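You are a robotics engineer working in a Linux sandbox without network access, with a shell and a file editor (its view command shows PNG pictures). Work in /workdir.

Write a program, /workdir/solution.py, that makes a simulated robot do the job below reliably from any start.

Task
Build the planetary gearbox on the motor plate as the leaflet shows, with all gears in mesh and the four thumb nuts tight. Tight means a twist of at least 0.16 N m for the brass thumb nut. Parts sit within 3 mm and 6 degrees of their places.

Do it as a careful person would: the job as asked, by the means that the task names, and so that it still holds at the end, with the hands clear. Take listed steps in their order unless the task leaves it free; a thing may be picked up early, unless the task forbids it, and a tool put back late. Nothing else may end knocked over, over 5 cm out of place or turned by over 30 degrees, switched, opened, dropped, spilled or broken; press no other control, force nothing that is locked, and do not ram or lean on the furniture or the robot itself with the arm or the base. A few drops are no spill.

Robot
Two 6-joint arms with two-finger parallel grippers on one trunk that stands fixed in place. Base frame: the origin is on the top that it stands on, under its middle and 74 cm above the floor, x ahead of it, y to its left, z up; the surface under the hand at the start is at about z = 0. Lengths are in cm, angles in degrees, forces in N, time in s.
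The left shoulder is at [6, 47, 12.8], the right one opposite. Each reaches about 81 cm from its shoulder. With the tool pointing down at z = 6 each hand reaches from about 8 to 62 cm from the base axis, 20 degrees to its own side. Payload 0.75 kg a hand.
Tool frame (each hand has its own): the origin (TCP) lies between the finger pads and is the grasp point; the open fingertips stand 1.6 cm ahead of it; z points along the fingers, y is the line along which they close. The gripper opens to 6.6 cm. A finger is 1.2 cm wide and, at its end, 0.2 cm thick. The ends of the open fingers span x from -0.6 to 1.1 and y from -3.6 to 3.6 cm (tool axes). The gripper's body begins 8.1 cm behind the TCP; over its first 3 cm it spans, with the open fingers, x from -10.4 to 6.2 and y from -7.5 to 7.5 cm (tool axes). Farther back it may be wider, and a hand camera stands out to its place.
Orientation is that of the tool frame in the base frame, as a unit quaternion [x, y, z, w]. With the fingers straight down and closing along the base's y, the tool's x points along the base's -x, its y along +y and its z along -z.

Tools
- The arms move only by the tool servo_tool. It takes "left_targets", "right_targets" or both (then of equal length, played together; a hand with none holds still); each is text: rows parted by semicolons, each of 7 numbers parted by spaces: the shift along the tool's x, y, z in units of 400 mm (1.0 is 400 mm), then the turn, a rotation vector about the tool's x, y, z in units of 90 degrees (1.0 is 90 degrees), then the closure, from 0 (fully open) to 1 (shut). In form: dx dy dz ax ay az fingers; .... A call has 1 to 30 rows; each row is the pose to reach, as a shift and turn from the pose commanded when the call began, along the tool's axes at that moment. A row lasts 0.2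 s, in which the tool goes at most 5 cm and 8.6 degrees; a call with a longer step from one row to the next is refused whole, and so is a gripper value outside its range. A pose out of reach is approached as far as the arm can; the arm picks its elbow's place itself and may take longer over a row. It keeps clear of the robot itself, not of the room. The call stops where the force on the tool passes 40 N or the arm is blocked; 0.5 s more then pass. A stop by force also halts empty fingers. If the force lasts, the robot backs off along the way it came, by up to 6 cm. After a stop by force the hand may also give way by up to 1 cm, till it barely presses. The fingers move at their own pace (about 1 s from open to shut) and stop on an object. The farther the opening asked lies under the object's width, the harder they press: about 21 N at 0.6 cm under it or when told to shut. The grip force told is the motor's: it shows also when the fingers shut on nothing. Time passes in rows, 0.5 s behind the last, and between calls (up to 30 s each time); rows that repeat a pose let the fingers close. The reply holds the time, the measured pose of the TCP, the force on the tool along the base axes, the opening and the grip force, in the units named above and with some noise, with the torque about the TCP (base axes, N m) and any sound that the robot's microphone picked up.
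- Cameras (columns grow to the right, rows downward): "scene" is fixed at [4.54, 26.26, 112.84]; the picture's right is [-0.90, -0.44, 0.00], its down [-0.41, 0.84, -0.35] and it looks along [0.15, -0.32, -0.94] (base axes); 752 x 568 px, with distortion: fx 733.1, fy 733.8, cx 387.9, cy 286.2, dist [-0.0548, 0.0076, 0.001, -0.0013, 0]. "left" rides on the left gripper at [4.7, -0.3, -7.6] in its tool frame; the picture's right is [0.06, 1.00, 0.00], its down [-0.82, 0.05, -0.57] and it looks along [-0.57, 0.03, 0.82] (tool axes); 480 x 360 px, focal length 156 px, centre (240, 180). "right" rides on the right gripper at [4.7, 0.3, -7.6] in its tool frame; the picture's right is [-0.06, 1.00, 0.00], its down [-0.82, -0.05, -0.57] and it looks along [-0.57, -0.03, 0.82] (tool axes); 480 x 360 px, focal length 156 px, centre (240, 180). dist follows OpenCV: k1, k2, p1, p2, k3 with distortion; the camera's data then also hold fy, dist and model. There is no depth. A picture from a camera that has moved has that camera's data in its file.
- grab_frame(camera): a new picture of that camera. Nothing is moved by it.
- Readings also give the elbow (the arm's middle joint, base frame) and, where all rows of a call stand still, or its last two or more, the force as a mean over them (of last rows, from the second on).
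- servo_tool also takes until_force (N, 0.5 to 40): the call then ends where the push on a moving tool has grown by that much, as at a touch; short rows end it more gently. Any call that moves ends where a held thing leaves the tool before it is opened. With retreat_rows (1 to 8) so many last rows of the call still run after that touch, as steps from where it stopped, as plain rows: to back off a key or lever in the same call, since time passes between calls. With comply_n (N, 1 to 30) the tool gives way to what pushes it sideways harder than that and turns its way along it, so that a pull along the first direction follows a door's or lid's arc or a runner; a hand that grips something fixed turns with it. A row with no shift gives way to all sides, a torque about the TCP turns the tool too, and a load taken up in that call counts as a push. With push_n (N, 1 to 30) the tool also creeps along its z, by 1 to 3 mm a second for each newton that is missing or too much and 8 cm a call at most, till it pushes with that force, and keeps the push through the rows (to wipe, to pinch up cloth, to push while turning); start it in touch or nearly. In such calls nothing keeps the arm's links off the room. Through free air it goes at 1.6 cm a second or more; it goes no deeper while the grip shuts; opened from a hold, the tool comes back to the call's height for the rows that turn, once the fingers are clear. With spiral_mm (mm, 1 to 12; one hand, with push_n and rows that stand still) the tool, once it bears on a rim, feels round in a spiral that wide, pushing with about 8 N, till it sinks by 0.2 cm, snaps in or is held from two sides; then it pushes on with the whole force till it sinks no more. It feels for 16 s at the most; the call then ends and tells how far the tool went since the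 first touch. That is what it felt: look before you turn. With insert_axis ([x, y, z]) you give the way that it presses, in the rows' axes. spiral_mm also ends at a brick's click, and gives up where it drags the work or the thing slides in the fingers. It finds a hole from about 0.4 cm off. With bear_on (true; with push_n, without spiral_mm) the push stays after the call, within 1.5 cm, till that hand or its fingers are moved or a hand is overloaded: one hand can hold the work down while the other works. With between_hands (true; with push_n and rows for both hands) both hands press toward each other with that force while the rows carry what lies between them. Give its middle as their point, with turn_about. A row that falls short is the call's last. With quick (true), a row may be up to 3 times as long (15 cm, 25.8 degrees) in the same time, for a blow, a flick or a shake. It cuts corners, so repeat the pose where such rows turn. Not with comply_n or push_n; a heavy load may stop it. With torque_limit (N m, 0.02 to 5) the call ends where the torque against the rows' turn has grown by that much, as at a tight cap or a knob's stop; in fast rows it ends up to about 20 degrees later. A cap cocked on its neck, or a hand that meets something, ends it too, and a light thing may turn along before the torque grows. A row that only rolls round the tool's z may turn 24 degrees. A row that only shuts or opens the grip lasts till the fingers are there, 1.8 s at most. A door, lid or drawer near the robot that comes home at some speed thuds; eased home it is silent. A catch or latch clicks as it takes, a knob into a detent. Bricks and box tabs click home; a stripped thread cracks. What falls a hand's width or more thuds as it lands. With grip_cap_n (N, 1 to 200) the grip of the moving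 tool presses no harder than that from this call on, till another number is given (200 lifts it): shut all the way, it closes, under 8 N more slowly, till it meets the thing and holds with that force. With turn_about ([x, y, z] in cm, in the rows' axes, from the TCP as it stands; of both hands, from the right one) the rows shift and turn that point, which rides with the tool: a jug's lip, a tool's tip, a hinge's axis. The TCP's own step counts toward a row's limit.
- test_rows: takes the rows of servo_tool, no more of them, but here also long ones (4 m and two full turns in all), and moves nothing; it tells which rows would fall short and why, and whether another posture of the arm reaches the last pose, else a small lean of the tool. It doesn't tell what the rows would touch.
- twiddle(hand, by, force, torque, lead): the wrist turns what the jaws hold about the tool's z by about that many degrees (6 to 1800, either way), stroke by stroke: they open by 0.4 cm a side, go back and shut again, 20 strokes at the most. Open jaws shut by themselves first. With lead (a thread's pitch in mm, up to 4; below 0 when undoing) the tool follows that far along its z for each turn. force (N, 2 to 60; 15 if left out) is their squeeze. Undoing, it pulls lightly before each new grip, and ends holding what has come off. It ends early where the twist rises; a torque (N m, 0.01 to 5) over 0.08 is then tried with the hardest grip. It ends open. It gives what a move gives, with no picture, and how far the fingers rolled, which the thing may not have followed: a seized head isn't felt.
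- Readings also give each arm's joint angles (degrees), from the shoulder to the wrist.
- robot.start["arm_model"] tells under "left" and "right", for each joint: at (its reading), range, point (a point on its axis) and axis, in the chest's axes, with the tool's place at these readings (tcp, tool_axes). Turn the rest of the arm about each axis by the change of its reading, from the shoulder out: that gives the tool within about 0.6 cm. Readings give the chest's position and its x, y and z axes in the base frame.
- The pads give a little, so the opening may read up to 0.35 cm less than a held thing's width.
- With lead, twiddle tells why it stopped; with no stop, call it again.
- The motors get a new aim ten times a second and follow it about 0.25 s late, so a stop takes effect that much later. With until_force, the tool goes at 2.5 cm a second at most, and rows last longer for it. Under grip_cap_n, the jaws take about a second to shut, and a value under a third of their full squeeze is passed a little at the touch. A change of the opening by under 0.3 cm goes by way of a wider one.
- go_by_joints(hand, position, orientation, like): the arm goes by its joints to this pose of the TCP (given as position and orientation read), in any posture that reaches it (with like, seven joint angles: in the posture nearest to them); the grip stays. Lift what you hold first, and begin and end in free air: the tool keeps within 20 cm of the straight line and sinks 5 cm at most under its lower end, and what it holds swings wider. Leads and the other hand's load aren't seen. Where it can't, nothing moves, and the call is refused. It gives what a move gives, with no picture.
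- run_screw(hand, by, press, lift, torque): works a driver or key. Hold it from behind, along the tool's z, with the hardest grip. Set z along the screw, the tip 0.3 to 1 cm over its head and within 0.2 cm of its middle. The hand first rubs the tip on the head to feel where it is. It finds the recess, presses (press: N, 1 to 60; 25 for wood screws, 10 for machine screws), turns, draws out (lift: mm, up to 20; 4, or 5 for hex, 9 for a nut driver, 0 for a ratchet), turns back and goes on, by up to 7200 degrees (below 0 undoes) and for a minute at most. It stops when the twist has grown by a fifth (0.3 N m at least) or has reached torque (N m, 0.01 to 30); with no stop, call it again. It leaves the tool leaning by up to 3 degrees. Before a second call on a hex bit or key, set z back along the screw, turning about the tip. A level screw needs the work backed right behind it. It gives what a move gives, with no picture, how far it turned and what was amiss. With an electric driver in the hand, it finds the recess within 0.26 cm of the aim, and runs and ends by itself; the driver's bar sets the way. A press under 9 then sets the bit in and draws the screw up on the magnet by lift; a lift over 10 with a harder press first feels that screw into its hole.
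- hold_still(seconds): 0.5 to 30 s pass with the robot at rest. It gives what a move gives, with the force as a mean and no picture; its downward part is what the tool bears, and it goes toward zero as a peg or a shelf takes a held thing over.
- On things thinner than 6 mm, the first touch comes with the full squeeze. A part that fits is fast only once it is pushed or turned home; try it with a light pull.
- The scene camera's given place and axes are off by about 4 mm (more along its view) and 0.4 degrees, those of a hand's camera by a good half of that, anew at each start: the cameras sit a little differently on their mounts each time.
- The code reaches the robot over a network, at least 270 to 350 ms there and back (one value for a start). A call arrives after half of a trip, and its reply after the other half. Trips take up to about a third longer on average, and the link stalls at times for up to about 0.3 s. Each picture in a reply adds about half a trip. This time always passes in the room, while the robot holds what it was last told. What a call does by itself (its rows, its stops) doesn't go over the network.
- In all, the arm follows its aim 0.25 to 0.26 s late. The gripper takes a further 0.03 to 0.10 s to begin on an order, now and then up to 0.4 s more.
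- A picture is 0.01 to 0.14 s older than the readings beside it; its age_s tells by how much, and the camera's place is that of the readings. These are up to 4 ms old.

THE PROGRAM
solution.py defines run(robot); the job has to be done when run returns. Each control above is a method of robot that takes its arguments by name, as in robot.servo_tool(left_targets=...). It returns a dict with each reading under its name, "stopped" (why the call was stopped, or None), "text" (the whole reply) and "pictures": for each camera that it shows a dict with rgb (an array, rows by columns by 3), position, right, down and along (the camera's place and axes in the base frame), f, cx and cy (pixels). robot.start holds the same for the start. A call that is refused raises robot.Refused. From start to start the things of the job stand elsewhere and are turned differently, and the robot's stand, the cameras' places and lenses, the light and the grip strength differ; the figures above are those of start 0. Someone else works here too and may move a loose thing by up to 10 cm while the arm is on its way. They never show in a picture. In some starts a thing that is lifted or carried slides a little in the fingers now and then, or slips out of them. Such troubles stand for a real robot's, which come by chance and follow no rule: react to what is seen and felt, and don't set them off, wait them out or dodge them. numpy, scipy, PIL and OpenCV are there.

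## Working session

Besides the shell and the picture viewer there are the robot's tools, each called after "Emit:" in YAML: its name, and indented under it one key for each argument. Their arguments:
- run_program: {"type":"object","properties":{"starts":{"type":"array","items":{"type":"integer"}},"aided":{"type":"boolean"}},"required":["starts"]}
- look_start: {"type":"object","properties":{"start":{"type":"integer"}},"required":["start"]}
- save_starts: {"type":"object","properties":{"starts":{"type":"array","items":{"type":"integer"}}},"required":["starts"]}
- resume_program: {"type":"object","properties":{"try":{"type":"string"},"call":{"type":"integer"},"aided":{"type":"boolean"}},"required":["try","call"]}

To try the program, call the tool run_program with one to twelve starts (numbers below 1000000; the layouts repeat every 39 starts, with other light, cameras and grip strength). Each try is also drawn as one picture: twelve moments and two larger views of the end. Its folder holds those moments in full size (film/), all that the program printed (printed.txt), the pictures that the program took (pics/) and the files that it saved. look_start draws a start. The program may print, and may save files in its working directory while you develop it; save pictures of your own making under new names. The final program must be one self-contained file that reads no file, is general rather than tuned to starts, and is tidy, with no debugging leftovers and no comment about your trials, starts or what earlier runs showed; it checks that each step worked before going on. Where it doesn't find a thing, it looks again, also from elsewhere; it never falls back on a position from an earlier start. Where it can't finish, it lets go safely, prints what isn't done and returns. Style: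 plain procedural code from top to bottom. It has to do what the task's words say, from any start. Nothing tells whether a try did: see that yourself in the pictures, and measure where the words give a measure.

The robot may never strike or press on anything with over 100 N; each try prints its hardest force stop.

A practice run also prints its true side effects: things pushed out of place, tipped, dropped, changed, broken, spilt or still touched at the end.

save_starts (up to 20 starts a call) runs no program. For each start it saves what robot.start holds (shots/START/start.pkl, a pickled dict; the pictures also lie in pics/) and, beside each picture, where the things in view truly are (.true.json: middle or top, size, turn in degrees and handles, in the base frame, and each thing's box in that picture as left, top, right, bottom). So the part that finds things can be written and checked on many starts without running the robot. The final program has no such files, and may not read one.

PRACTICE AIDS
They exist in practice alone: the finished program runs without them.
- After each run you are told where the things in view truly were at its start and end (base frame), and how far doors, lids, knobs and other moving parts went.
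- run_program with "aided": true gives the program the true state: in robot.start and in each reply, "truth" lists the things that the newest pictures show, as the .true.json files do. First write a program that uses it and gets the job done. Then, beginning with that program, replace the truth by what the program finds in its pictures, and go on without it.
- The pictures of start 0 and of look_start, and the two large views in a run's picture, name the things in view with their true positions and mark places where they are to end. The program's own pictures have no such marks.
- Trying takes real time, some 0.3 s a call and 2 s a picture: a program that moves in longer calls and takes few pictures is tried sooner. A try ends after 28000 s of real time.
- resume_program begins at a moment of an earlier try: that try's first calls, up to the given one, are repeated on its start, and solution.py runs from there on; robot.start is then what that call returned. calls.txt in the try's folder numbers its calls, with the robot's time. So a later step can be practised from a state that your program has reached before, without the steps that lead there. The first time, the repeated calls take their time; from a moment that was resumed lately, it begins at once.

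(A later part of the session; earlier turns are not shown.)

```bash
cd /workdir; cat src/e_survey.py src/f_plan.py
```

```text
# ---------------------------------------------------------------- finding things by their colours

def ground(view, pixels, z):
    """Where the rays through these pixels come down to the height z; nan for rays that stay high."""
    camera = view['camera']
    rays = (pixels - view['centre']) / view['f'] @ camera[:3, :2].T + camera[:3, 2]
    return camera[:3, 3] + rays * (z - camera[2, 3]) / np.where(rays[..., 2:] < -0.15, rays[..., 2:], np.nan)


def learn_wood(views):
    """The colour of the table's wood as each camera renders it, as ratios to its blue."""
    for name in {view['name'] for view in views}:
        grid = np.stack(np.meshgrid(np.arange(5, 42), np.arange(-60, 60), [0]), -1).reshape(1, -1, 3)
        colours = np.concatenate([sample(view['image'], project(view, view['camera'], grid))[0]
                                  for view in views if view['name'] == name])
        colours = colours[(colours[:, 2] > 50) & (colours[:, 0] < 215) & (colours[:, 0] > 1.22 * colours[:, 2])]
        JOB['wood'][name] = np.median(colours / colours[:, 2:], 0) if len(colours) > 30 else np.array([1.5, 1.28, 1])


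def colour_masks(view):
    """Sorts the pixels by how they differ from wood of the same blue and from the wood round them."""
    image = view['image'] + 3
    blue = image[..., 2]
    like = blue[..., None] * JOB['wood'][view['name']]
    like = np.where(like < 205, like, 205 + 50 * np.tanh((like - 205) / 50))
    warmth = (image[..., 0] - like[..., 0]) / (np.maximum(like[..., 0] - blue, 0) + 6)
    yellow = np.log(image[..., 1] / like[..., 1])
    red = np.log(image[..., 0] / like[..., 0]) - yellow
    light = np.log(image.mean(-1))
    wood = (warmth > -0.42) & (yellow < 0.25) & (abs(red) < 0.14) & (blue < 246) & (light > 3.5)
    weight = cv2.blur(np.float32(wood), (41, 41)) + 1e-3
    light -= (cv2.blur(np.float32(np.where(wood, light, 0)), (41, 41)) + 1e-3 * 5) / weight
    white = ((warmth < -0.55) | (blue >= 246)) & (red > -0.4) & (red < 0.05)
    table = (warmth > -0.42) & (abs(yellow) < 0.3) & (abs(red) < 0.3) & (blue < 250) & (light > -1.1)
    return {'wood': wood & (light > -0.9), 'flat': table | (red < -0.45), 'grey': white & (light < -0.2),
            'sun': (red > 0.2) & (yellow > 0.05), 'bearing': (red > 0.08) & (yellow < -0.03),
            'nut': (yellow > 0.28) & (red < 0.2), 'spacer': (light < -0.85) & (yellow < 0.15) & (abs(red) < 0.45),
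            'planet': white & (light > -0.9), 'brace': white & (light > -0.5), 'ring': red < -0.45}


def mask_of(view, name):
    """A colour mask of a view as a picture that is nan where the view is blanked."""
    if 'masks' not in view:
        view['masks'] = colour_masks(view)
    return view['masks'][name] + 0 * view['image'][..., 0]


def from_above(view, name, xs, ys, z):
    """A colour mask redrawn on a level grid."""
    points = np.dstack([*np.meshgrid(xs, ys, indexing='ij'), np.full((len(xs), len(ys)), z)])
    return sample(mask_of(view, name), project(view, view['camera'], points))


def spot_plate(view, near, reach):
    """Where round this place the picture best shows a grey square of the plate's size with wood round it."""
    xs, ys = (np.arange(-half - 10, half + 10, 0.25) + middle for middle, half in zip(near, reach))
    grey, wood = (np.nan_to_num(from_above(view, name, xs, ys, PLATE_TOP)) for name in ('grey', 'wood'))
    inner, outer = (60, 60), (72, 72)
    border = (cv2.blur(wood, outer) * 72 ** 2 - cv2.blur(wood, inner) * 60 ** 2) / (72 ** 2 - 60 ** 2)
    score = (cv2.blur(grey - wood, inner) + 0.5 * border)[40:-40, 40:-40]
    row, column = np.unravel_index(score.argmax(), score.shape)
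    return np.array([xs[row + 40], ys[column + 40], 0]), score.max()


def silhouette(view, kind, frame, margin=0.0):
    low, high = 0.7 * margin * np.array([-1, 1]) * (frame[2, 2] < 0.9) + [0, PARTS[kind]['height']]
    points = [polar(radius + margin, np.arange(24) * np.pi / 12, np.interp(z, [0, PARTS[kind]['height']], [low, high]))
              for radius, z in PARTS[kind]['profile']]
    return cv2.convexHull(np.float32(project(view, view['camera'], apply(frame, np.concatenate(points)))))[:, 0]


def wood_round(view, kind, frame):
    """The share of a part's surroundings that is bare table."""
    margin = 0.3 + 2.5 * np.linalg.norm(frame[:3, 3] - view['camera'][:3, 3]) / view['f']
    return np.nan_to_num(sample(mask_of(view, 'wood'), silhouette(view, kind, frame, margin))).mean()


def centroid(outline):
    moments = cv2.moments(outline)
    return np.array([moments['m10'], moments['m01']]) / max(moments['m00'], 1e-6)


def loose_part(kind, place, evidence, weight, arms):
    """An entry for the list of loose parts; arms is a complex number that turns four times as fast as the part."""
    return {'kind': kind, 'place': place * [1, 1, 0], 'evidence': evidence, 'weight': weight, 'arms': weight * arms,
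            'tilt': 0, 'tried': [], 'doubts': 0, 'relays': 0}


def match_patch(view, kind, hull, place, tilt):
    """Centres a part's silhouette on a patch; gives how well the two agree, and the part's place."""
    for _ in range(2):
        middle = centroid(silhouette(view, kind, resting(kind, place, tilt)))
        place = place + np.r_[(ground(view, centroid(hull), 1) - ground(view, middle, 1))[:2], 0, 0]
    if not np.isfinite(place).all():
        return 0, place
    frame = resting(kind, place, tilt)
    outline = silhouette(view, kind, frame)
    shared = cv2.intersectConvexConvex(hull, outline)[0]
    return shared / (cv2.contourArea(hull) + cv2.contourArea(outline) - shared) * wood_round(view, kind, frame) ** 3, place


def find_parts(view):
    """The patches that have a part's colour, size and shape, and wood round them."""
    found = []
    for kind, part in PARTS.items():
        mask = np.uint8(mask_of(view, kind) > 0)
        labels, boxes, middles = cv2.connectedComponentsWithStats(cv2.dilate(mask, np.ones((2, 2))))[1:]
        for label in np.flatnonzero(boxes[1:, 4] > 20) + 1:
            middle = ground(view, middles[label], part['height'] / 2)
            distance = np.linalg.norm(middle - view['camera'][:3, 3])
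            if not (distance < 0.42 * view['f'] and -12 < middle[0] < 80 and abs(middle[1]) < 90):
                continue
            pixels = np.argwhere((labels == label) & (mask > 0))[:, None, ::-1]
            hull = cv2.convexHull(np.float32(pixels + [[0.4, 0], [-0.4, 0], [0, 0.4], [0, -0.4]]).reshape(-1, 2))[:, 0]
            spread = (ground(view, pixels, middle[2]) - middle) @ [1, 1j, 0]
            start = np.r_[middle[:2], 0, np.angle(np.nansum(spread ** 2)) / 2]
            tilts = (0, 90 * DEG) if kind == 'spacer' and kind in JOB['lost'] else (0,)
            match, place = max((match_patch(view, kind, hull, start, tilt) for tilt in tilts), key=lambda one: one[0])
            if match > 0.35 and part['filled'][0] < len(pixels) / cv2.contourArea(hull) < part['filled'][1]:
                weight = (view['camera'][2, 3] / distance ** 2) ** 2
                found.append(dict(loose_part(kind, place[:3], match ** 2, weight, (spread ** 4).mean()),
                                  pixel=project(view, view['camera'], place[:3] + UP * middle[2])))
    return found


def fallen_pose(view, kind, near):
    """The tilt and the place of a part that this picture shows fallen over rather than upright, or None."""
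    fits = []
    for tilt in np.array((0,) + PARTS[kind]['rests']) * DEG:
        turns = np.arange(0, 360, 20 if np.sin(tilt) > 0.1 else 360) * DEG
        start = best_match(view, kind, np.r_[near[:3], 0], 1.2, turns, tilt)
        fit = fit_part(view, kind, start, start, [1, 1, 0.1], tilt=tilt)
        frame = resting(kind, fit['x'], tilt)
        score = fit['share'] + edge_scores(view, frame, outline_edges(kind, invert(frame) @ view['camera']), np.zeros((1, 3)))[0]
        fits.append((score + 0.1 * (tilt == 0), tilt, fit, frame))
    score, tilt, fit, frame = max(fits, key=lambda one: one[0])
    say('   rests', ['%.0f: %.2f %.2f' % (one[1] / DEG, one[0], one[2]['share']) for one in fits], round(wood_round(view, kind, frame), 2))
    return (tilt, fit['x']) if tilt and score > LOOKS[kind][3] and wood_round(view, kind, frame) > 0.6 else None


def radius_of(kind):
    return max(radius for radius, z in PARTS[kind]['profile'])


def note_parts(view):
    """Adds what a picture shows to the list of loose parts."""
    for new in find_parts(view):
        for old in JOB['parts']:
            if old['kind'] == new['kind'] and np.linalg.norm(old['place'] - new['place']) < radius_of(new['kind']) + 1.1:
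                for name in ('weight', 'evidence', 'arms'):
                    old[name] += new[name]
                old['place'] = old['place'] + (new['place'] - old['place']) * new['weight'] / old['weight']
                break
        else:
            if np.abs(new['place'][:2] - JOB['plate'][:2]).max() > PLATE_HALF:
                JOB['parts'].append(new)


def calibrate_on_parts(hand, views):
    """Fits the errors of an arm that is too far from the plate to the parts that the other cameras have placed."""
    marks = [(view, [new for new in find_parts(view) if any(old['kind'] == new['kind'] for old in JOB['parts'])]) for view in views]
    found = [new for view, some in marks for new in some]

    def places(errors):
        cameras = [dict(view, camera=true_tool(hand, view['q'], errors) @ camera_mount(hand, errors)) for view, some in marks]
        return np.array([ground(camera, new['pixel'], PARTS[new['kind']]['height'] / 2)[:2]
                         for camera, (view, some) in zip(cameras, marks) for new in some])

    errors = ARM[hand]['errors']
    for scale in (5, 4, 3, 2, 1.5, 1, 1, 0.7) if found else ():
        goals = np.array([min((old['place'][:2] for old in JOB['parts'] if old['kind'] == new['kind']),
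                              key=lambda one: np.linalg.norm(one - place)) for new, place in zip(found, places(errors))])
        weights = scale / (scale ** 2 + ((places(errors) - goals) ** 2).sum(1, keepdims=True))
        errors = solve(lambda x: np.r_[x / ERROR_SPREAD, np.nan_to_num(weights * (places(x) - goals)).ravel()], errors, 1)[0]
    ARM[hand]['errors'] = errors


# ---------------------------------------------------------------- the map of what stands on the table

MAP_X, MAP_Y = np.arange(-20, 90, 0.5), np.arange(-100, 100, 0.5)


def robot_posts():
    """The arms' feet and the scene camera's pole as upright tubes: x, y, inner radius, outer radius, top."""
    return [(*arm['shoulder'][:2], -9, radius, top) for arm in ARM.values() for radius, top in ((FOOT_RADIUS, FOOT_TOP), (7.3, 15))
            ] + [(0, 0, -9, 7.3, 3.5), (0, 0, -9, 5.8, 100)]


def map_table(views):
    """The room left at each height. Where no bare table is seen, something rises away from the robot like a leaflet."""
    flat = np.array([from_above(view, 'flat', MAP_X, MAP_Y, 0) for view in views])
    x, y = np.meshgrid(MAP_X, MAP_Y, indexing='ij')
    near = np.array([np.hypot(x - view['camera'][0, 3], y - view['camera'][1, 3]) < 1.3 * view['camera'][2, 3] for view in views])
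    free = (((flat > 0.5) & near).sum(0) > 0.45 * (np.isfinite(flat) & near).sum(0)) | (x < 0)
    free |= np.maximum(abs(x - JOB['plate'][0]), abs(y - JOB['plate'][1])) < PLATE_HALF + 2.5
    for part in JOB['parts']:
        free |= np.hypot(x - part['place'][0], y - part['place'][1]) < radius_of(part['kind']) + 1.7
    for post_x, post_y, _, radius, _ in robot_posts():
        free |= np.hypot(x - post_x, y - post_y) < radius + 1
    taken = cv2.morphologyEx(np.uint8(~free), cv2.MORPH_OPEN, np.ones((3, 3)))
    labels, boxes = cv2.connectedComponentsWithStats(taken)[1:3]
    taken |= cv2.morphologyEx(taken * (boxes[labels, 4] > 1500), cv2.MORPH_CLOSE, np.ones((21, 1)))
    heights = np.zeros(free.shape, np.float32)
    for row in range(1, len(MAP_X)):
        heights[row] = taken[row] * np.clip(heights[row - 1] + 0.5 * 1.7, 2.5, 22)
    layers = [np.uint8(heights > level) for level in range(24)]
    JOB['room'] = np.array([cv2.distanceTransform(1 - layer, cv2.DIST_L2, 3) - cv2.distanceTransform(layer, cv2.DIST_L2, 3)
                            for layer in layers]) / 2


# ---------------------------------------------------------------- poses and ways that touch nothing

JOINT_LIMITS = np.array([[-168, -100, 6, -168, -100, -166], [168, 66, 170, 168, 121, 166]]) * DEG
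HOVER, OPEN_BY, RELAY_COST = 4.5, 2.2, 2.5
TURNS = np.arange(0, 360, 15) * DEG


def grid(xs, ys, zs):
    return np.stack(np.meshgrid(xs, ys, zs), -1).reshape(-1, 3)


BODY = np.concatenate([grid(np.linspace(-2.3, 2.3, 4), np.linspace(-8.5, 8.5, 18), [-6.8]),
                       grid(np.linspace(2, 7, 6), np.linspace(-2.5, 2.5, 5), [-7.4, -11]),
                       grid(np.linspace(-10.5, -4, 6), np.linspace(-3.5, 3.5, 7), [-8.6]),
                       grid([-12.5], np.linspace(-3.5, 3.5, 7), [-10, -15])])


def gripper_points(opening):
    points = [BODY]
    for up in np.arange(0, 8, 0.6):
        xs = np.linspace(max(-0.15 - 0.39 * up, -2.8), 0.86 + 0.2 * up + (up > 5), 2 + int(up))
        ys = opening / 2 + np.array([0.1 * up, min(0.22 + 0.43 * up, 2.6)])
        points.append(grid(xs, np.r_[ys, -ys], [TIP - up]))
    return np.concatenate(points)


def seat_of(kind, index):
    """The middle of a fitted part's foot, in the plate's frame."""
    return polar(ORBIT * (PARTS[kind]['count'] == 4), (index + 0.5) * np.pi / 2, PARTS[kind]['seat'])


def gearbox_posts():
    """The pins and the fitted parts as upright tubes, in the plate's frame."""
    posts = [(*seat_of('nut', index)[:2], -9, 0.4, PIN_TOP) for index in range(4)]
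    for kind, index in JOB['built']:
        x, y, z = seat_of(kind, index)
        if kind == 'brace':
            posts += [(*seat_of('nut', arm)[:2] * share, -9, 1.0, z + 1) for arm in range(4) for share in (0.3, 0.65, 1)]
        else:
            posts += [(x, y, 6.3 if kind == 'ring' else -9, radius, z + top) for radius, top in PARTS[kind]['profile'][1:]]
    return np.array(posts)


def known_posts(apart_from=None, within=0.5):
    """The gearbox, the loose parts and the robot's own posts as upright tubes."""
    gearbox = gearbox_posts()
    gearbox[:, [0, 1, 4]] = apply(plate_frame(), gearbox[:, [0, 1, 4]])
    posts = [(*part['place'][:2], 6.3 if part['kind'] == 'ring' else -9, radius, part['place'][2] + top)
             for part in JOB['parts'] if part['evidence'] > 0.3 for radius, top in PARTS[part['kind']]['profile'][1:]]
    posts = np.r_[gearbox, posts + robot_posts()]
    return posts if apart_from is None else posts[np.hypot(*(posts[:, :2] - apart_from[:2]).T) > within]


def post_gaps(points, posts):
    """The gap between each point and each post; the posts are along the first axis."""
    x, y, z = np.moveaxis(np.float32(points), -1, 0)
    for post_x, post_y, inner, outer, top in np.float32(posts):
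        distance = np.sqrt((x - post_x) ** 2 + (y - post_y) ** 2)
        yield np.maximum(np.maximum(distance - outer, inner - distance), z - top)


def gaps(points, posts):
    """For each set of points, the gap to the plate, its board, the unknown things and each post."""
    x, y, z = np.moveaxis(np.float32(points), -1, 0)
    across, along = abs(x - JOB['plate'][0]), abs(y - JOB['plate'][1])
    cells = [np.clip(index, 0, size - 1).astype(int)
             for index, size in zip((z - 0.5, 2 * (x - MAP_X[0]) + 0.5, 2 * (y - MAP_Y[0]) + 0.5), JOB['room'].shape)]
    out = [np.maximum(np.maximum(across, along) - PLATE_HALF, z - PLATE_TOP),
           np.maximum(np.maximum(across - BOARD_HALF[0], along - BOARD_HALF[1]), z - 1.3),
           JOB['room'][tuple(cells)] - 0.8 - 0.08 * np.minimum(z, 12)]
    return np.stack([gap.min(-1) for gaps in (out, post_gaps(points, posts)) for gap in gaps], -1)


def placed(tools, points):
    tools = np.array(tools)
    return points @ tools[:, :3, :3].transpose(0, 2, 1) + tools[:, None, :3, 3]


def clear_way(hand, goal, lowest):
    """The lowest and shortest way to a pose that keeps the hand and its load clear of everything."""
    arm = ARM[hand]
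    if JOB['room'] is None:
        return route(hand, tool_now(hand), goal, max(lowest, 17), 80)
    ways = [route(hand, tool_now(hand), goal, height, farthest)
            for height in (8, 12, 17, 22, 28) if height >= lowest for farthest in (80, 46, 34)]
    points, posts = gripper_points(arm['width'])[::2], known_posts()
    if arm['held']:
        radii = np.linspace(0, radius_of(arm['held']['kind']) + 0.3, 6)[:, None]
        points = np.r_[points, apply(arm['held']['grip'], polar(radii, np.arange(20) * np.pi / 10).reshape(-1, 3))]

    def cost(way):
        tight = np.maximum(2 - gaps(placed(way, points), posts).min(0), 0)
        return (tight ** 2).sum() + 0.02 * len(way) + 0.01 * np.mean([tool[2, 3] for tool in way])

    return min(ways, key=cost)


def travel(hand, goal):
    """Goes to a pose, by a higher way if the first is stopped; False if it isn't reached or the load is lost."""
    for lowest in (0, 22):
        know_command(hand)
        if follow(hand, [joints_for(hand, tool) for tool in clear_way(hand, goal, lowest)]):
            return True
        if ARM[hand]['held'] and not holds(hand):
            return False
    return np.linalg.norm(tool_now(hand)[:3, 3] - goal[:3, 3]) < 2


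def grasp(kind, style):
    """The tool's pose in the frame of a part; the style is its lean and, on the ring, the side of the middle."""
    (lean, side), (tip, along, _) = style, PARTS[kind]['grip']
    rotation = facing(45 * DEG * (kind == 'brace'), lean * DEG)
    return pose(rotation, np.array([0, side * RING_WALL, tip + 0.5 * abs(np.sin(lean * DEG))]) - rotation @ [along, 0, TIP])


def fallen_grasp(kind, frame, yaw, lean):
    """The tool's pose round the waist of a fallen part, with the fingertips just off the table."""
    waist, rotation = apply(frame, UP * (PARTS[kind]['height'] / 2 + 0.25)), facing(yaw, lean)
    depth = min(0.45, (waist[2] - 0.1 - 0.5 * abs(np.sin(lean))) / np.cos(lean))
    return pose(rotation, waist - rotation @ [0.35, 0, TIP - depth])


def crowding(kind, place, tools):
    """For each of these poses of the tool round a part, how close it comes to other things."""
    on_plate = place[2] > 3
    points = placed(tools, gripper_points(PARTS[kind]['grip'][2] + (0.8 if on_plate else OPEN_BY)))
    posts = known_posts(place, 0.5 if on_plate else min(radius_of(kind) + 0.5, 3))
    posts = posts[np.hypot(*(posts[:, :2] - place[:2]).T) - posts[:, 3] < 20]
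    room = np.c_[gaps(points, posts)[:, int(on_plate):], points[:, :len(BODY), 2].min(1) - 1]
    return (4 * np.maximum(0.9 - room, 0) ** 2 + 5 * (room < 0.1)).sum(1)


def strain(hand, tool, headroom=2.5):
    """How awkward a pose, and one that much higher, is for the arm; inf where it can't take them."""
    longest = max(span(hand, tool), span(hand, shifted(tool, UP * headroom)))
    q = joints_for(hand, tool) if longest < LONGEST_SPAN else JOINT_LIMITS[0]
    return 0.3 * max(longest - 58.5, 0) + 0.15 * q[5] ** 2 if ((q > JOINT_LIMITS[0]) & (q < JOINT_LIMITS[1])).all() else np.inf


def grasp_options(kind, place, turn, headroom=2.5, hands=HANDS):
    """For each hand and style, the cost and the turn of the best grasp of a part that stands at this place."""
    turns, options = turn + TURNS[::6 if kind == 'brace' else 1], {}
    for style in [(lean, side) for lean in (0, 10, -10, 20, -20, 30, -30, 40) for side in ((-1, 1) if kind == 'ring' else (0,))]:
        tools = [standing(np.r_[place, one]) @ grasp(kind, style) for one in turns]
        shared = crowding(kind, place, tools) + (style[0] / (16 if place[2] > 3 else 35)) ** 2
        for hand in hands:
            costs = shared + [strain(hand, tool, headroom) for tool in tools]
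            if costs.min() < np.inf:
                options[hand, style] = costs.min(), turns[costs.argmin()]
    return options


def doubt(part, key):
    """What its earlier misses add to the cost of taking a part with this hand and style."""
    return len(part['tried']) + part['tried'].count(key) + 3 * part['doubts'] + 2 * (part['evidence'] < 1.5)


def pick_options(part):
    x, y = min(((part['place'] - arm['shoulder'])[:2] for arm in ARM.values()), key=np.linalg.norm)
    options = grasp_options(part['kind'], part['place'], np.angle(part['arms']) / 4 if part['kind'] == 'brace' else np.arctan2(y, x))
    return {key: (cost + doubt(part, key), turn) for key, (cost, turn) in options.items()}


def seat_options(kind, index):
    options = grasp_options(kind, apply(plate_frame(), seat_of(kind, index)), JOB['plate'][2] + 45 * DEG,
                            PIN_TOP + 0.5 - PARTS[kind]['seat'], JOB['placers'])
    return {key: value for key, value in options.items() if kind != 'nut' or key[1][0] == 0}


def best_pair(first, second):
    """The cost, and the hand and style, of the best grip that serves at both ends of a move."""
    return min(((first[key][0] + second[key][0], key) for key in first if key in second), default=(np.inf, None))


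def free_spots(kind, hands, near):
    """The ten best bare places on the table for these hands."""
    spots = grid(np.arange(9, 52, 3.0), np.arange(-45, 46, 3.0), [0])
    room = gaps(spots[:, None], known_posts()).min(1) - radius_of(kind)
    room -= 9 * (np.abs(spots[:, :2] - JOB['plate'][:2]).max(1) < PLATE_HALF + radius_of(kind) + 4)
    costs = 0.03 * np.linalg.norm(spots - near, axis=1) + np.maximum(4.5 - room, 0) ** 2
    for hand in hands:
        costs += (0.1 * (np.hypot(*(spots[:, :2] - ARM[hand]['shoulder'][:2]).T) - 37)) ** 2
    return [spots[k] for k in np.argsort(costs)[:10] if room[k] > 1]


def candidates(kind):
    """The listed parts of a kind, the surest first."""
    return sorted((part for part in JOB['parts'] if part['kind'] == kind and part['evidence'] > 0.12),
                  key=lambda part: (part['doubts'], -part['evidence']))


def righting_moves(part):
    """The ways to take a fallen part with the hand leaning one way and set it down with the hand leaning the other."""
    kind, tilt, moves = part['kind'], part['tilt'], []
    wanted = min(tilt + 10 * DEG, 80 * DEG)
    for turn in part['turn'] + TURNS[::1 if tilt > 3 else 12 if kind == 'spacer' else 24]:
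        frame = resting(kind, np.r_[part['place'], turn], tilt)
        for side, lean, swing in ((0, -35, 80), (0, -15, 60), (0, 10, 35), (1, 45, 80), (1, 25, 60), (1, 0, 35)):
            tool, swing = fallen_grasp(kind, frame, turn + side * np.pi, lean * DEG), min(swing * DEG, wanted)
            shared = crowding(kind, part['place'], [tool])[0] + 7 * (wanted - swing)
            for key in ((hand, (lean, side)) for hand in HANDS):
                moves.append({'cost': shared + strain(key[0], tool, 4) + doubt(part, key), 'part': part, 'key': key, 'turn': turn,
                              'hold': invert(frame) @ tool, 'tilt': tilt - swing, 'spots': []})
    return moves


def choose_move(kind):
    """The easiest next move for a part of this kind: onto the plate, to a spot from which it gets there, or upright."""
    free = [index for index in range(PARTS[kind]['count']) if (kind, index) not in JOB['built']]
    parts = candidates(kind)[:len(free)]
    seats = {index: seat_options(kind, index) for index in free}
    easiest = min(seats.values(), key=lambda options: min(options.values(), default=(np.inf,)))
    picks = [(part, pick_options(part)) for part in parts if not part['tilt']]
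    moves = [move for part in parts if part['tilt'] for move in righting_moves(part)]
    for part, options in picks:
        for index in free:
            cost, key = best_pair(options, seats[index])
            if key:
                moves.append({'cost': cost, 'part': part, 'key': key, 'turn': options[key][1], 'hold': grasp(kind, key[1]),
                              'index': index, 'end turn': seats[index][key][1]})
    for part, options in picks if easiest else ():
        least = min(options.values(), default=(np.inf,))[0] + min(easiest.values())[0] + RELAY_COST
        if least < min((move['cost'] for move in moves), default=np.inf):
            for spot in free_spots(kind, [min(one, key=one.get)[0] for one in (options, easiest)], part['place']):
                there = grasp_options(kind, spot, 0)
                cost, key = best_pair(options, there)
                if key:
                    moves.append({'cost': cost + best_pair(there, easiest)[0] + RELAY_COST + 3 * part['relays'], 'part': part,
                                  'key': key, 'turn': options[key][1], 'hold': grasp(kind, key[1]), 'spots': [spot]})
    return min((move for move in moves if move['cost'] < np.inf), key=lambda move: move['cost'], default=None)
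```

```bash
cd /workdir; cat src/g_start.py src/g_stray.py src/z_dev.py
```

```text
# ---------------------------------------------------------------- getting to know the table

# Where each hand looks from: heading and distance from its shoulder, and lean.
SURVEY = ((30, 19, 10), (10, 19, -12), (-20, 19, 10), (-45, 19, -12), (-70, 19, 10), (-100, 19, -12),
          (-85, 46, 10), (-45, 46, 10), (-5, 46, 10), (35, 46, 10))


def outward(hand):
    return 1 if hand == 'left' else -1


def park(hand):
    want_opening(hand, FULL_OPENING)
    travel(hand, stance_pose(hand, [outward(hand) * 5 * DEG, 22, 24, 0, 0]))


def take_turn(hand):
    """Gets the other hand out of this one's way."""
    if JOB['busy'] not in (None, hand):
        park(JOB['busy'])
    JOB['busy'] = hand


def survey(turn=0):
    """Pictures of the whole table from both hands and, with the hands drawn back, from the scene camera."""
    views = []
    for hand in HANDS:
        take_turn(hand)
        want_opening(hand, FULL_OPENING)
        for heading, distance, lean in SURVEY:
            travel(hand, stance_pose(hand, [outward(hand) * heading * DEG, distance, 29, turn * DEG, lean * DEG]))
            views.append(look(hand))
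    take_turn(None)
    return views + [plain_view('scene', JOB['robot'].grab_frame(camera='scene')['pictures']['scene'])]


def plate_viewpoint(hand, back, z, yaw, lean):
    """A pose that looks at the plate from this far back, or from farther and higher if the arm is too short."""
    offset = JOB['plate'][:2] - ARM[hand]['shoulder'][:2]
    for short in np.arange(0, 40, 0.5):
        far = min(short / 10, 1)
        slant = np.clip(np.arctan2(back + short + 7, z + 6 * far) - 20 * DEG, lean * DEG, 40 * DEG)
        tool = stance_pose(hand, [np.arctan2(offset[1], offset[0]), np.hypot(*offset) - back - short, z + 6 * far,
                                  yaw * (1 - 0.6 * far) * DEG, slant])
        if span(hand, tool) < LONGEST_SPAN - 1:
            break
    return tool


def learn_arm(hand):
    """Looks at the plate from several sides to find the arm's errors; gives the pictures."""
    take_turn(hand)
    views, count = [], 0
    for viewpoint in ((0, 19, 0, 0), (1, 16, 70, 0), (1, 16, -70, 0), (3, 16, 0, 20), (12, 24, 0, 0), (2, 18, 35, -10), (2, 18, -35, 10)):
        travel(hand, plate_viewpoint(hand, *viewpoint))
        views.append(look(hand))
        place = spot_plate(views[-1], JOB['plate'], (8, 8))[0]
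        fit = fit_plate(views[-1], invert(plate_frame(place)) @ views[-1]['camera'], (12, 8, 4, 2, 2),
                        np.r_[[0.08] * 3, [1.5] * 3] / (1 + (count > 0)))
        say(hand, 'plate', place, fit['x'] * [57, 57, 57, 1, 1, 1], fit['sides'], round(fit['share'], 2))
        if fit['sides'] >= 3 and fit['share'] > 0.68:
            note_sighting(views[-1], fit)
            calibrate()
            count += 1
        if count == 5:
            break
    if count >= 3:
        JOB['placers'].append(hand)
    say(hand, ARM[hand]['errors'][:6] / DEG, JOB['plate'])
    return views


def get_ready():
    """Finds the plate, the arms' errors, the parts and what stands in the way; False if the plate isn't found."""
    for hand in HANDS:
        seat_camera(hand, [JOB['robot'].start['pictures'][hand]])
        park(hand)
    for turn in (0, 40):
        views = survey(turn)
        learn_wood(views)
        guesses = [spot_plate(view, [30, 5], (17, 45)) for view in views]
        JOB['plate'] = JOB['plate guess'] = max(guesses, key=lambda guess: guess[1])[0]
        for hand in HANDS:
            if np.hypot(*(JOB['plate'] - ARM[hand]['shoulder'])[:2]) < 69:
                views += learn_arm(hand)
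        if JOB['placers']:
            break
        JOB['sightings'].clear()
    else:
        return False
    scene, (guess, _) = views[2 * len(SURVEY)], guesses[-1]
    JOB['scene shift'] = (JOB['plate'] - guess) * [1, 1, 0] * (np.hypot(*(JOB['plate'] - guess)[:2]) < 3)
    scene['camera'] = shifted(scene['camera'], JOB['scene shift'])
    for name in sorted(HANDS + ('scene',), key=lambda name: (name not in JOB['placers'], name != 'scene')):
        own = [view for view in views if view['name'] == name]
        if name in HANDS and name not in JOB['placers']:
            calibrate_on_parts(name, [place_view(view) for view in own])
        for view in own:
            note_parts(view if view is scene else place_view(view))
    map_table(views)
    return True


# ---------------------------------------------------------------- parts that have fallen onto the plate

def in_sight(view, points):
    """Which of these points of the plate's frame the gearbox doesn't hide from a camera."""
    rays = view['camera'][:3, 3] - points
    line_of_sight = points[:, None] + np.arange(0.3, 6, 0.6)[:, None] * (rays / rays[:, 2:])[:, None]
    return np.min([gap.min(-1) for gap in post_gaps(line_of_sight, gearbox_posts())], 0) > 0


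def likely_spots(views, kind):
    """The free places over the plate at which the pictures together show most of a part's colour."""
    span, shades = np.arange(-7.5, 7.6, 0.3), []
    spots = grid(span, span, np.arange(0.6, 6.1, 0.3))
    room = np.min([spots[:, 2], *post_gaps(spots, gearbox_posts())], 0)
    spots = spots[(room > 0.4) & (room < radius_of(kind) + 0.7)]
    for view in views:
        shade = cv2.GaussianBlur(view['image'] @ np.float32(-REDDER if kind == 'bearing' else LOOKS[kind][0]), (0, 0), 3)
        shade = np.concatenate([sample(shade, project(view, view['camera'], some)[None])[0] for some in np.array_split(spots, 4)])
        shades.append(np.where(in_sight(view, spots), shade, np.nan))
    shades = (np.nansum(shades, 0) + 0.5 * np.nanmedian(shades)) / (np.isfinite(shades).sum(0) + 0.5)
    best = []
    for _ in range(5):
        best.append(spots[shades.argmin()])
        shades[np.linalg.norm(spots - best[-1], axis=1) < 1.2] = np.inf
    return best


def about_middle(kind, middle, tilt, turn):
    """The pose of a tilted part from the place of its middle."""
    return standing(np.r_[middle, turn]) @ pose(rot_y(tilt), 0) @ pose(np.eye(3), -UP * PARTS[kind]['height'] / 2)


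def best_lie(views, kind, middle, axes, step):
    """Tries a part with each of these tilts and turns at the places round this one; gives the score, middle, tilt and turn of the best."""
    span = np.arange(-2, 3) * step
    shifts, best = grid(span, span, span), (-1,)
    clear = [in_sight(view, middle + UP * 0.3 + polar(0.6, TURNS)).mean() for view in views]
    for tilt, turn in axes:
        frame = about_middle(kind, middle, tilt, turn)
        scores = sum(weight * edge_scores(view, frame, outline_edges(kind, invert(frame) @ view['camera'])[::2], shifts)
                     for view, weight in zip(views, clear) if weight > 0.2) / (sum(clear) + 0.5)
        best = max(best, (np.max(scores), middle + shifts[np.argmax(scores)], tilt, turn), key=lambda one: one[0])
    return best


def stray_pose(views, kind):
    """The score, middle, tilt and turn in the plate's frame of the best match for a part that lies loose on the gearbox."""
    axes = [(tilt, turn) for tilt in np.arange(0, 181, 30) * DEG
            for turn in np.linspace(0, 2 * np.pi, max(round(12 * np.sin(tilt)), 1), endpoint=False)]
    lies = []
    for spot in likely_spots(views, kind):
        score, middle, tilt, turn = best_lie(views, kind, spot, axes, 0.25)
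        nearby = [(tilt + one * DEG, turn + other * DEG) for one in (-12, 0, 12) for other in (-24, -12, 0, 12, 24)]
        lies.append(best_lie(views, kind, middle, nearby, 0.1))
    say('   strays', [(round(one[0], 2), one[1], round(one[2] / DEG), round(one[3] / DEG)) for one in lies])
    JOB['lies'] = lies
    return max(lies, key=lambda one: one[0])

import pickle, traceback, time, os
LOG = []
OUT = open('trace.txt', 'a')
np.set_printoptions(precision=2, suppress=True, linewidth=220)
NAMES = {'sun': 'sun gear', 'planet': 'planet gear', 'spacer': 'pin spacer', 'bearing': 'planet bearing', 'ring': 'ring gear', 'brace': 'cross brace', 'nut': 'brass thumb nut'}
DEV = {'first': 0}
def say(*a): print('%4d' % (len(LOG) - 1 + DEV['first']), *a, file=OUT, flush=True)
class Spy:
    def __init__(s, robot): s.r = robot; s.start = robot.start; s.Refused = robot.Refused; s.truth = robot.start.get('truth') or []; s.last = robot.start; LOG.append(('start', {}, robot.start))
    def __getattr__(s, name):
        def f(**k):
            r = getattr(s.r, name)(**k)
            e = dict(r)
            if r.get('pictures'): e['pictures'] = {c: dict(p, rgb=cv2.imencode('.png', p['rgb'])[1]) for c, p in r['pictures'].items()}
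            LOG.append((name, k, e, {h: {n: (v.copy() if hasattr(v, 'copy') else v) for n, v in ARM[h].items()} for h in HANDS}, JOB.get('plate')))
            if r.get('truth'): s.truth = r['truth']
            if 'clock' in r: s.last = r
            odd = {a: b for a, b in r.items() if not a.startswith(('left_', 'right_', 'chest', 'text', 'truth', 'pictures', 'clock', 'left joints', 'right joints', 'stopped', 'taken', 'stops so'))}
            if (r['stopped'] and 'torque grew' not in r['stopped']) or odd: say('!!', name, r['stopped'], odd)
            return r
        return f
def tru(kind, frame):
    T = [t for t in JOB['robot'].truth if t['name'] == NAMES[kind]]
    if not T: return ''
    t = min(T, key=lambda t: np.hypot(*(np.array(t['centre'][:2]) - frame[:2, 3])))
    return 'TRUE %s yaw %s tilt %s z %s' % (t['centre'][:2], t['yaw'], t['tilt'], t['foot_top_z'][0])
def force(h): return JOB['robot'].last[h + '_wrist_force']
def checkpoint():
    job = {k: v for k, v in JOB.items() if k not in ('robot', 'room')}
    if not DEV.get('room'): DEV['room'] = 1; np.savez_compressed('room.npz', room=JOB['room'].clip(-30, 30).astype(np.float16))
    pickle.dump((ARM, job), open('state_%d.pkl' % (len(LOG) - 1 + DEV['first']), 'wb'))
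_choose = choose_move
def choose_move(kind):
    checkpoint(); say('t', JOB['robot'].last.get('clock')); return _choose(kind)
def restore(robot, run, call):
    arm, job = pickle.load(open('/workdir/runs/%s/state_%d.pkl' % (run, call), 'rb'))
    JOB.update(job, robot=robot, room=np.load('/workdir/runs/%s/room.npz' % run)['room'].astype(np.float32)); DEV['first'] = call
    for h in HANDS: ARM[h].update(arm[h])
    for p in JOB['parts']: p.setdefault('tried', []); p.setdefault('relays', 0); p.setdefault('tilt', 0)
    JOB.setdefault('lost', [])
_run = run
def run(robot):
    try: main(Spy(robot))
    except Exception: say(traceback.format_exc()); print("crashed")
    finally: pickle.dump(LOG, open('log.pkl', 'wb'))
```

```bash
cd /workdir; cat src/h_job.py
```

```text
# ---------------------------------------------------------------- taking parts up and putting them down

def carry_to(hand, frame, far=False):
    """Brings the held part to a pose; False if it is no longer held, or if a long way is blocked."""
    goal = within_reach(hand, frame @ invert(ARM[hand]['held']['grip']))
    if far:
        return travel(hand, goal) and holds(hand)
    glide(hand, goal)
    return holds(hand)


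def away_from_foot(hand):
    """A step that takes the tool out from the arm's foot, if it is close to it."""
    heading, distance = stance(hand, tool_now(hand))[:2]
    return polar(np.clip(FOOT_RADIUS + 4.5 - distance, 0, 1.5), heading)


def rise(hand, height):
    """Raises the fingertips to this height."""
    tool = tool_now(hand)
    glide(hand, within_reach(hand, shifted(tool, UP * max(height + TIP - tool[2, 3], 0) + away_from_foot(hand))), 1.5)


def let_go(hand, height):
    """Opens the fingers a little, easing the tips off the part if they catch on it, and raises them."""
    arm = ARM[hand]
    opening = PARTS[arm['held']['kind']]['grip'][2] + 0.8
    set_opening(hand, opening)
    for _ in range(3):
        if arm['width'] < opening - 0.25:
            say('   CAUGHT', arm['width'])
            set_opening(hand, 0)
            glide(hand, shifted(tool_now(hand), UP * 0.2))
            set_opening(hand, opening)
    arm['held'] = None
    rise(hand, height)


def take_hold(hand, move, frame):
    """Shuts the fingers on a part that has this pose; False if they don't hold it."""
    set_opening(hand, 0)
    grip = invert(tool_now(hand)) @ frame
    grip[1, 3] = invert(move['hold'])[1, 3]
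    ARM[hand]['held'] = {'kind': move['part']['kind'], 'grip': grip, 'taken': grip, 'tilt': move.get('tilt', 0)}
    return holds(hand)


def study_held(hand):
    """Looks how the part sits in the fingers, and turns a gear's frame so that its x points at a tooth."""
    view, held = look(hand), ARM[hand]['held']
    fit_held(hand, view)
    if held['kind'] in ('planet', 'ring'):
        turn = pose(rot_z(tooth_turn(view, view['tool'] @ held['grip'], held['kind'])), 0)
        held.update(grip=held['grip'] @ turn, taken=held['taken'] @ turn)


def locate(view, part, place, close):
    """Where a picture shows a listed part that is near this place, or None. Notes it if the part has fallen over."""
    kind, tilt = part['kind'], part['tilt'] or None
    fallen = 'rests' in PARTS[kind] and not tilt and fallen_pose(view, kind, place * [1, 1, close, 1])
    if fallen:
        say('   FALLEN', fallen[0] / DEG, fallen[1])
        part.update(tilt=fallen[0], place=fallen[1][:3] * [1, 1, 0], turn=fallen[1][3], tried=[], doubts=0)
        return None
    turns = np.arange(0, 90, 4) if kind == 'brace' else [0, -15, 15] if tilt else [0]
    spread = 0.08 if tilt else 0.2 if close else 0.25 if view['name'] in JOB['placers'] else 0.6
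    fit = fit_part(view, kind, best_match(view, kind, place, 0.5 if close else 1.5, np.array(turns) * DEG, tilt),
                   place * [1, 1, not tilt, 1], [1, 1, spread], tilt=tilt)
    say('   locate', fit['x'][:3], round(fit['x'][3] / DEG, 1), round(fit['share'], 2), int(fit['seen'].sum()), len(fit['seen']), 'by', fit['x'][:3] - place[:3])
    least = 0.4 if close else 0.62 if kind == 'spacer' else 0.56 - 0.04 * min(part['doubts'], 2)
    if fit['share'] > least and fit['seen'].mean() > 0.3:
        return fit['x']
    part.update(tilt=0, evidence=0, weight=0, arms=0, doubts=part['doubts'] + (not tilt))
    JOB['lost'].append(kind)
    return None


def straddle(hand, move, place):
    """Brings the open fingers round a part; gives its pose, or None if it isn't seen between them."""
    part = move['part']
    frame = resting(part['kind'], place, part['tilt'])
    for _ in range(3):
        if not glide(hand, frame @ move['hold']) and away_from_foot(hand).any():
            glide(hand, shifted(frame @ move['hold'], away_from_foot(hand)))
            glide(hand, frame @ move['hold'], 0.3)
        place = locate(look(hand), part, place, True)
        if place is None:
            return None
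        frame = resting(part['kind'], place, part['tilt'])
        miss = abs((invert(tool_now(hand)) @ frame @ move['hold'])[:3, 3])
        if (miss < [0.2, 0.3, 0.22]).all():
            break
    say('   miss', miss)
    return frame if (miss < 0.65).all() else None


def pick(hand, move):
    """Takes a part from the table; False if it isn't there as listed or isn't held."""
    part = move['part']
    kind, listed = part['kind'], np.r_[part['place'], move['turn']]
    part['tried'].append(move['key'])
    want_opening(hand, PARTS[kind]['grip'][2] + OPEN_BY)
    if not travel(hand, within_reach(hand, resting(kind, listed, part['tilt']) @ move['hold'] @ pose(np.eye(3), -UP * HOVER))):
        return False
    view = look(hand)
    place = locate(view, part, listed, False)
    note_parts(view)
    if place is None:
        say('   NOT THERE')
        return False
    part['place'] = place[:3] * [1, 1, 0]
    if np.linalg.norm(part['place'] - listed[:3]) > 1.2:
        return False
    frame = straddle(hand, move, place)
    if frame is None:
        say('   NOT THERE close')
        rise(hand, HOVER + 1)
        note_parts(look(hand))
        return False
    if take_hold(hand, move, frame):
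        glide(hand, shifted(tool_now(hand), UP * 2.5 + away_from_foot(hand)))
    if not holds(hand):
        say('   NOT HELD', ARM[hand]['width'])
        let_go(hand, HOVER + 1)
        return False
    JOB['parts'] = [other for other in JOB['parts'] if other is not part]
    if not part['tilt']:
        study_held(hand)
    return True


def put_down(hand, spots=(), relays=0):
    """Sets the held part on the first of these spots, or else the nearest bare one, that suits its grip; lists it there."""
    held = ARM[hand]['held']
    kind = held['kind']
    for spot in [*spots, *free_spots(kind, [hand], tool_now(hand)[:3, 3])]:
        frames = [resting(kind, np.r_[spot, turn], held['tilt']) for turn in TURNS]
        tools = [frame @ invert(held['grip']) for frame in frames]
        costs = crowding(kind, spot, tools) + [strain(hand, tool) for tool in tools]
        frame = frames[costs.argmin()]
        say('   put', spot, round(costs.min(), 1))
        if holds(hand) and costs.min() < 8 and carry_to(hand, shifted(frame, UP * HOVER), True):
            if carry_to(hand, shifted(frame, UP * 0.6)):
                carry_to(hand, shifted(frame, -UP * 0.3))
            place = apply(tool_now(hand) @ held['grip'], UP * PARTS[kind]['height'] / 2)
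            let_go(hand, HOVER + 1)
            JOB['parts'].append(dict(loose_part(kind, place, 20, 1e-3, np.exp(4j * TURNS[costs.argmin()])), relays=relays))
        if not holds(hand):
            return


# ---------------------------------------------------------------- fitting parts on the plate

CLEAR_OF_PINS = PLATE_TOP + PIN_TOP + 1
THREAD_PITCH, STROKE_END = 0.125, 160 * DEG
SNUG, TIGHT = 0.13, 0.16  # N m


def see_plate(hand):
    """Takes a picture, and notes the plate's pose as this arm now finds it."""
    view, held = look(hand), ARM[hand]['held']
    bare = dict(view, image=view['image'].copy())
    bare['image'][cv2.dilate(np.uint8(mask_of(view, 'ring') > 0), np.ones((5, 5))) > 0] = np.nan
    if held and held['kind'] != 'ring':
        rim = np.concatenate([circle(radius + 0.2, z, 16)[:, :3] for radius, z in PARTS[held['kind']]['profile']])
        cover(bare, camera_mount(hand), apply(held['grip'], rim))
    fit = fit_plate(bare, invert(plate_frame()) @ view['camera'], (7, 4, 2, 2), np.r_[[0.5 * DEG] * 3, [0.25] * 3])
    say('   plate', fit['x'] * [57, 57, 57, 1, 1, 1], fit['sides'], round(fit['share'], 2), int(fit['seen'].sum()))
    ARM[hand]['plate'] = view['camera'] @ invert(fit['camera'])
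    return dict(view, camera=fit['camera'])


def meshing_turn(kind, index, turn, phase):
    """The turn near this one at which a gear's teeth fall between those already there, plus a share of a tooth."""
    toward = (index + 0.5) * np.pi / 2
    if kind == 'planet':
        wanted = toward + np.pi - (np.pi - (toward - JOB['sun turn']) * 12) / 18
    elif kind == 'ring':
        wanted = toward + (toward - JOB['sun turn']) * 12 / 48
    else:
        return turn
    pitch = 2 * np.pi / PARTS[kind]['teeth']
    return turn + wrap(wanted - turn, pitch) + phase * pitch


def over_seat(hand, move, height):
    """The pose of a part that stands over its seat, this high above the plate."""
    kind, index = move['part']['kind'], move['index']
    turn = meshing_turn(kind, index, move['end turn'] - JOB['plate'][2], move.get('phase', 0))
    return ARM[hand]['plate'] @ standing(np.r_[seat_of(kind, index)[:2], height, turn])


def held_place(hand, move):
    """The held part's foot: how far it is off its seat's axis along the plate's x and y, and how high above the plate."""
    foot = (invert(ARM[hand]['plate']) @ tool_now(hand) @ ARM[hand]['held']['grip'])[:3, 3]
    return foot - seat_of(move['part']['kind'], move['index']) * [1, 1, 0]


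def stir_down(hand, move, height, stir, lead=0):
    """Stirs the held part down to a height, aiming beside its seat by lead; True if it gets there."""
    held = ARM[hand]['held']
    wiggle = {'planet': 2.5, 'ring': 1, 'brace': 1}.get(held['kind'], 0) * DEG
    work_in(hand, held['grip'][:3, 3], over_seat(hand, move, height)[:3, 3] + lead, stir, wiggle)
    say('   worked', held_place(hand, move), round(height, 2), force(hand))
    return held_place(hand, move)[2] < height + 0.2


def enter(hand, move):
    """Works the held part onto its pin, or its teeth between the others; False if it won't go or is lost."""
    kind, lead = move['part']['kind'], np.zeros(3)
    entry = PARTS[kind]['entry']
    for attempt, move['phase'] in enumerate((0, 0, 0.25, -0.25, 0.5, 0)):
        if not carry_to(hand, over_seat(hand, move, entry + 1)):
            return False
        fit_held(hand, see_plate(hand))
        say('   above', held_place(hand, move), tru(kind, over_seat(hand, move, 0)))
        sunk = stir_down(hand, move, entry - 0.5, 0.25 + 0.04 * attempt, lead)
        if kind == 'nut':
            sunk = np.hypot(*held_place(hand, move)[:2]) < 0.22
        elif sunk and entry == PIN_TOP:
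            stir_down(hand, move, entry - 1.2, 0.15)
            sunk = held_place(hand, move)[2] < entry - 0.8
        if sunk:
            return holds(hand)
        lead = np.clip(lead - 0.6 * held_place(hand, move), -0.3, 0.3) * [1, 1, 0]
    return False


def press_home(hand, move):
    """Lowers a part that has gone in to its seat, stirring where it sticks; True if the arm feels it there."""
    seat = PARTS[move['part']['kind']]['seat']
    carry_to(hand, over_seat(hand, move, seat - 0.2))
    for stir in (0.15, 0.25, 0):
        if not holds(hand):
            break
        see_plate(hand)
        x, y, height = held_place(hand, move)
        say('   down', held_place(hand, move), force(hand), tru(move['part']['kind'], over_seat(hand, move, 0)))
        if height < seat + 0.25 and np.hypot(x, y) < 0.5:
            return True
        if stir:
            stir_down(hand, move, seat - 0.3, stir)
    return False


def tighten(hand):
    """Twists the held nut on in small steps until it resists well; gives the twist that was read twice."""
    twists = [0, 0]
    for _ in range(9):
        if twists[-2] < TIGHT + 0.09 and not roll(hand, ARM[hand]['q'][5] + 6 * DEG, 3 * DEG):
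            twists = sorted(twists + [ARM[hand]['twist']])
    say('   twists', np.array(twists[2:]))
    return twists[-2]


def screw_down(hand, move):
    """Runs the nut down stroke by stroke. True when it has come the whole way and, gripped anew, is found tight."""
    arm, nut = ARM[hand], PARTS['nut']
    trim, snug = np.zeros(6), False
    for _ in range(20):
        start = arm['q'][5]
        if snug and tighten(hand) > TIGHT + 0.05:
            return move['turns'] > 4.5
        snug = not snug and 'torque' in (roll(hand, STROKE_END, 12 * DEG, torque_limit=SNUG) or '')
        move['turns'] = move.get('turns', 0) + (arm['q'][5] - start) / (2 * np.pi)
        say('   stroke', round(move['turns'], 2), snug, held_place(hand, move), arm['width'], 'tz %.2f' % arm['twist'])
        height = max(PIN_TOP - move['turns'] * THREAD_PITCH, nut['seat'])
        aim = joints_for(hand, over_seat(hand, move, height + nut['grip'][0] + TIP) @ pose(facing(0), 0))
        want_opening(hand, nut['grip'][2] + 0.85)
        rest_at(hand, aim + trim)
        roll(hand, 0 if snug else -STROKE_END, 23 * DEG)
        trim += 0.3 * (aim - arm['q'])
        want_opening(hand, 0)
        rest_at(hand, aim + trim)
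        if not holds(hand):
            break
    return False


def seat_gap(hand, move):
    """Looks at a part that has been let go; gives how far it stands over its seat, or None if the picture doesn't tell."""
    kind, view = move['part']['kind'], see_plate(hand)
    if kind in ('sun', 'planet'):
        JOB['sun turn'] = tooth_turn(view, pose(np.eye(3), seat_of('sun', 0)), 'sun')
    place = np.r_[seat_of(kind, move['index']), 45 * DEG]
    fit = fit_part(view, kind, place, place, [0.05, 0.05, 0.5], (5, 3, 2, 1.5))
    say('   seated', fit['x'][:3] - place[:3], round(fit['share'], 2), tru(kind, over_seat(hand, move, 0)))
    return fit['x'][2] - place[2] if fit['share'] > 0.55 and kind != 'spacer' else None


def fit_on(hand, move):
    """Fits the held part and checks it; takes it again where it doesn't sit. False if it is lost or still in the hand."""
    arm, kind = ARM[hand], move['part']['kind']
    arm['plate'] = plate_frame()
    if not carry_to(hand, over_seat(hand, move, PIN_TOP + 2), True):
        return False
    fit_held(hand, see_plate(hand))
    if PARTS[kind]['entry'] < PIN_TOP:
        carry_to(hand, over_seat(hand, move, PIN_TOP + 1))
    for attempt in range(3):
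        entered = holds(hand) and enter(hand, move)
        if holds(hand) and not entered:
            return False
        felt = entered and (screw_down if kind == 'nut' else press_home)(hand, move)
        height = held_place(hand, move)[2] if holds(hand) else PARTS[kind]['seat'] + 0.4 * (kind == 'nut')
        let_go(hand, CLEAR_OF_PINS)
        gap = seat_gap(hand, move)
        if gap is None and felt and (kind in ('planet', 'spacer', 'nut') or attempt == 2):
            return True
        if gap is not None and (gap < 0.65 if felt else gap < 0.45 and kind != 'nut'):
            return True
        say('   RETRY', kind, felt, gap, height)
        know_command(hand)
        frame = over_seat(hand, move, height if gap is None else PARTS[kind]['seat'] + gap)
        glide(hand, frame @ move['hold'])
        if not take_hold(hand, move, frame):
            return False
        study_held(hand)
    return False


# ---------------------------------------------------------------- the job

def count_built(kind):
    return sum(done == kind for done, index in JOB['built'])


def missing(kind):
    """How many parts of a kind are neither on the plate nor listed without doubt."""
    return PARTS[kind]['count'] - count_built(kind) - sum(part['evidence'] > 0.25 and not part['doubts'] for part in candidates(kind))


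def look_round(kind, near):
    """Looks for a part from over the place where it was."""
    hand = min(HANDS, key=lambda one: np.hypot(*(near - ARM[one]['shoulder'])[:2]) - 12 * (one == JOB['busy']))
    heading, distance = stance(hand, pose(facing(0), near))[:2]
    for yaw in (0, 100, -100):
        if missing(kind) > 0:
            take_turn(hand)
            want_opening(hand, FULL_OPENING)
            travel(hand, within_reach(hand, stance_pose(hand, [heading, max(distance, 19), 25, yaw * DEG, 5 * DEG])))
            note_parts(look(hand))
            say('   look round', yaw, missing(kind))


def look_everywhere():
    JOB['surveys'] += 1
    for view in survey((0, 50, -50)[JOB['surveys'] % 3]):
        note_parts(dict(view, camera=shifted(view['camera'], JOB['scene shift'] * (view['name'] == 'scene'))))


def make_move(move):
    """Takes a part onto the plate or to another spot, and looks for it if it isn't there or is lost on the way."""
    part, hand = move['part'], move['key'][0]
    say('MOVE', part['kind'], part['place'][:2], hand, move['key'][1], move.get('index', move.get('spots')), round(move['cost'], 1), round(part['tilt'] / DEG), tru(part['kind'], pose(np.eye(3), part['place'])))
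    take_turn(hand)
    if not pick(hand, move):
        look_round(part['kind'], part['place'])
        return
    if 'index' in move and fit_on(hand, move):
        JOB['built'].append((part['kind'], move['index']))
    if holds(hand):
        say('ASIDE' if 'index' in move else '   relay')
        put_down(hand, move.get('spots', ()), part['relays'] + bool(move.get('spots')))
    if ARM[hand]['held'] and not holds(hand):
        say('LOST', part['kind'], tool_now(hand)[:3, 3], ARM[hand]['width'])
        JOB['lost'].append(part['kind'])
        let_go(hand, CLEAR_OF_PINS)
        look_round(part['kind'], tool_now(hand)[:3, 3])
        say('   ', [(t['centre'], t['tilt']) for t in JOB['robot'].truth if t['name'] == NAMES[part['kind']]])


def fit_all(kind):
    """Gets all parts of a kind onto the plate; False if that can't be done."""
    JOB['surveys'] = 0
    for _ in range(5 * PARTS[kind]['count'] + 6):
        if count_built(kind) == PARTS[kind]['count'] or any(holds(hand) for hand in HANDS):
            break
        move = choose_move(kind)
        if move and move['part']['doubts'] <= JOB['surveys']:
            make_move(move)
        elif JOB['surveys'] < 3:
            say('SURVEY')
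            look_everywhere()
        else:
            break
    return count_built(kind) == PARTS[kind]['count']


def run(robot):
    set_up(robot)
    try:
        if not get_ready():
            print('The motor plate was not found.')
        else:
            for kind in PARTS:
                if not fit_all(kind):
                    break
    except robot.Refused as refusal:
        print('The robot refused a call:', refusal)
    for hand in HANDS:
        if holds(hand):
            put_down(hand)
    take_turn(None)
    left = ['%d %s' % (part['count'] - count_built(kind), kind) for kind, part in PARTS.items() if count_built(kind) < part['count']]
    print('Not fitted: ' + ', '.join(left) if left else 'The gearbox is built and its four nuts are tight.')
```

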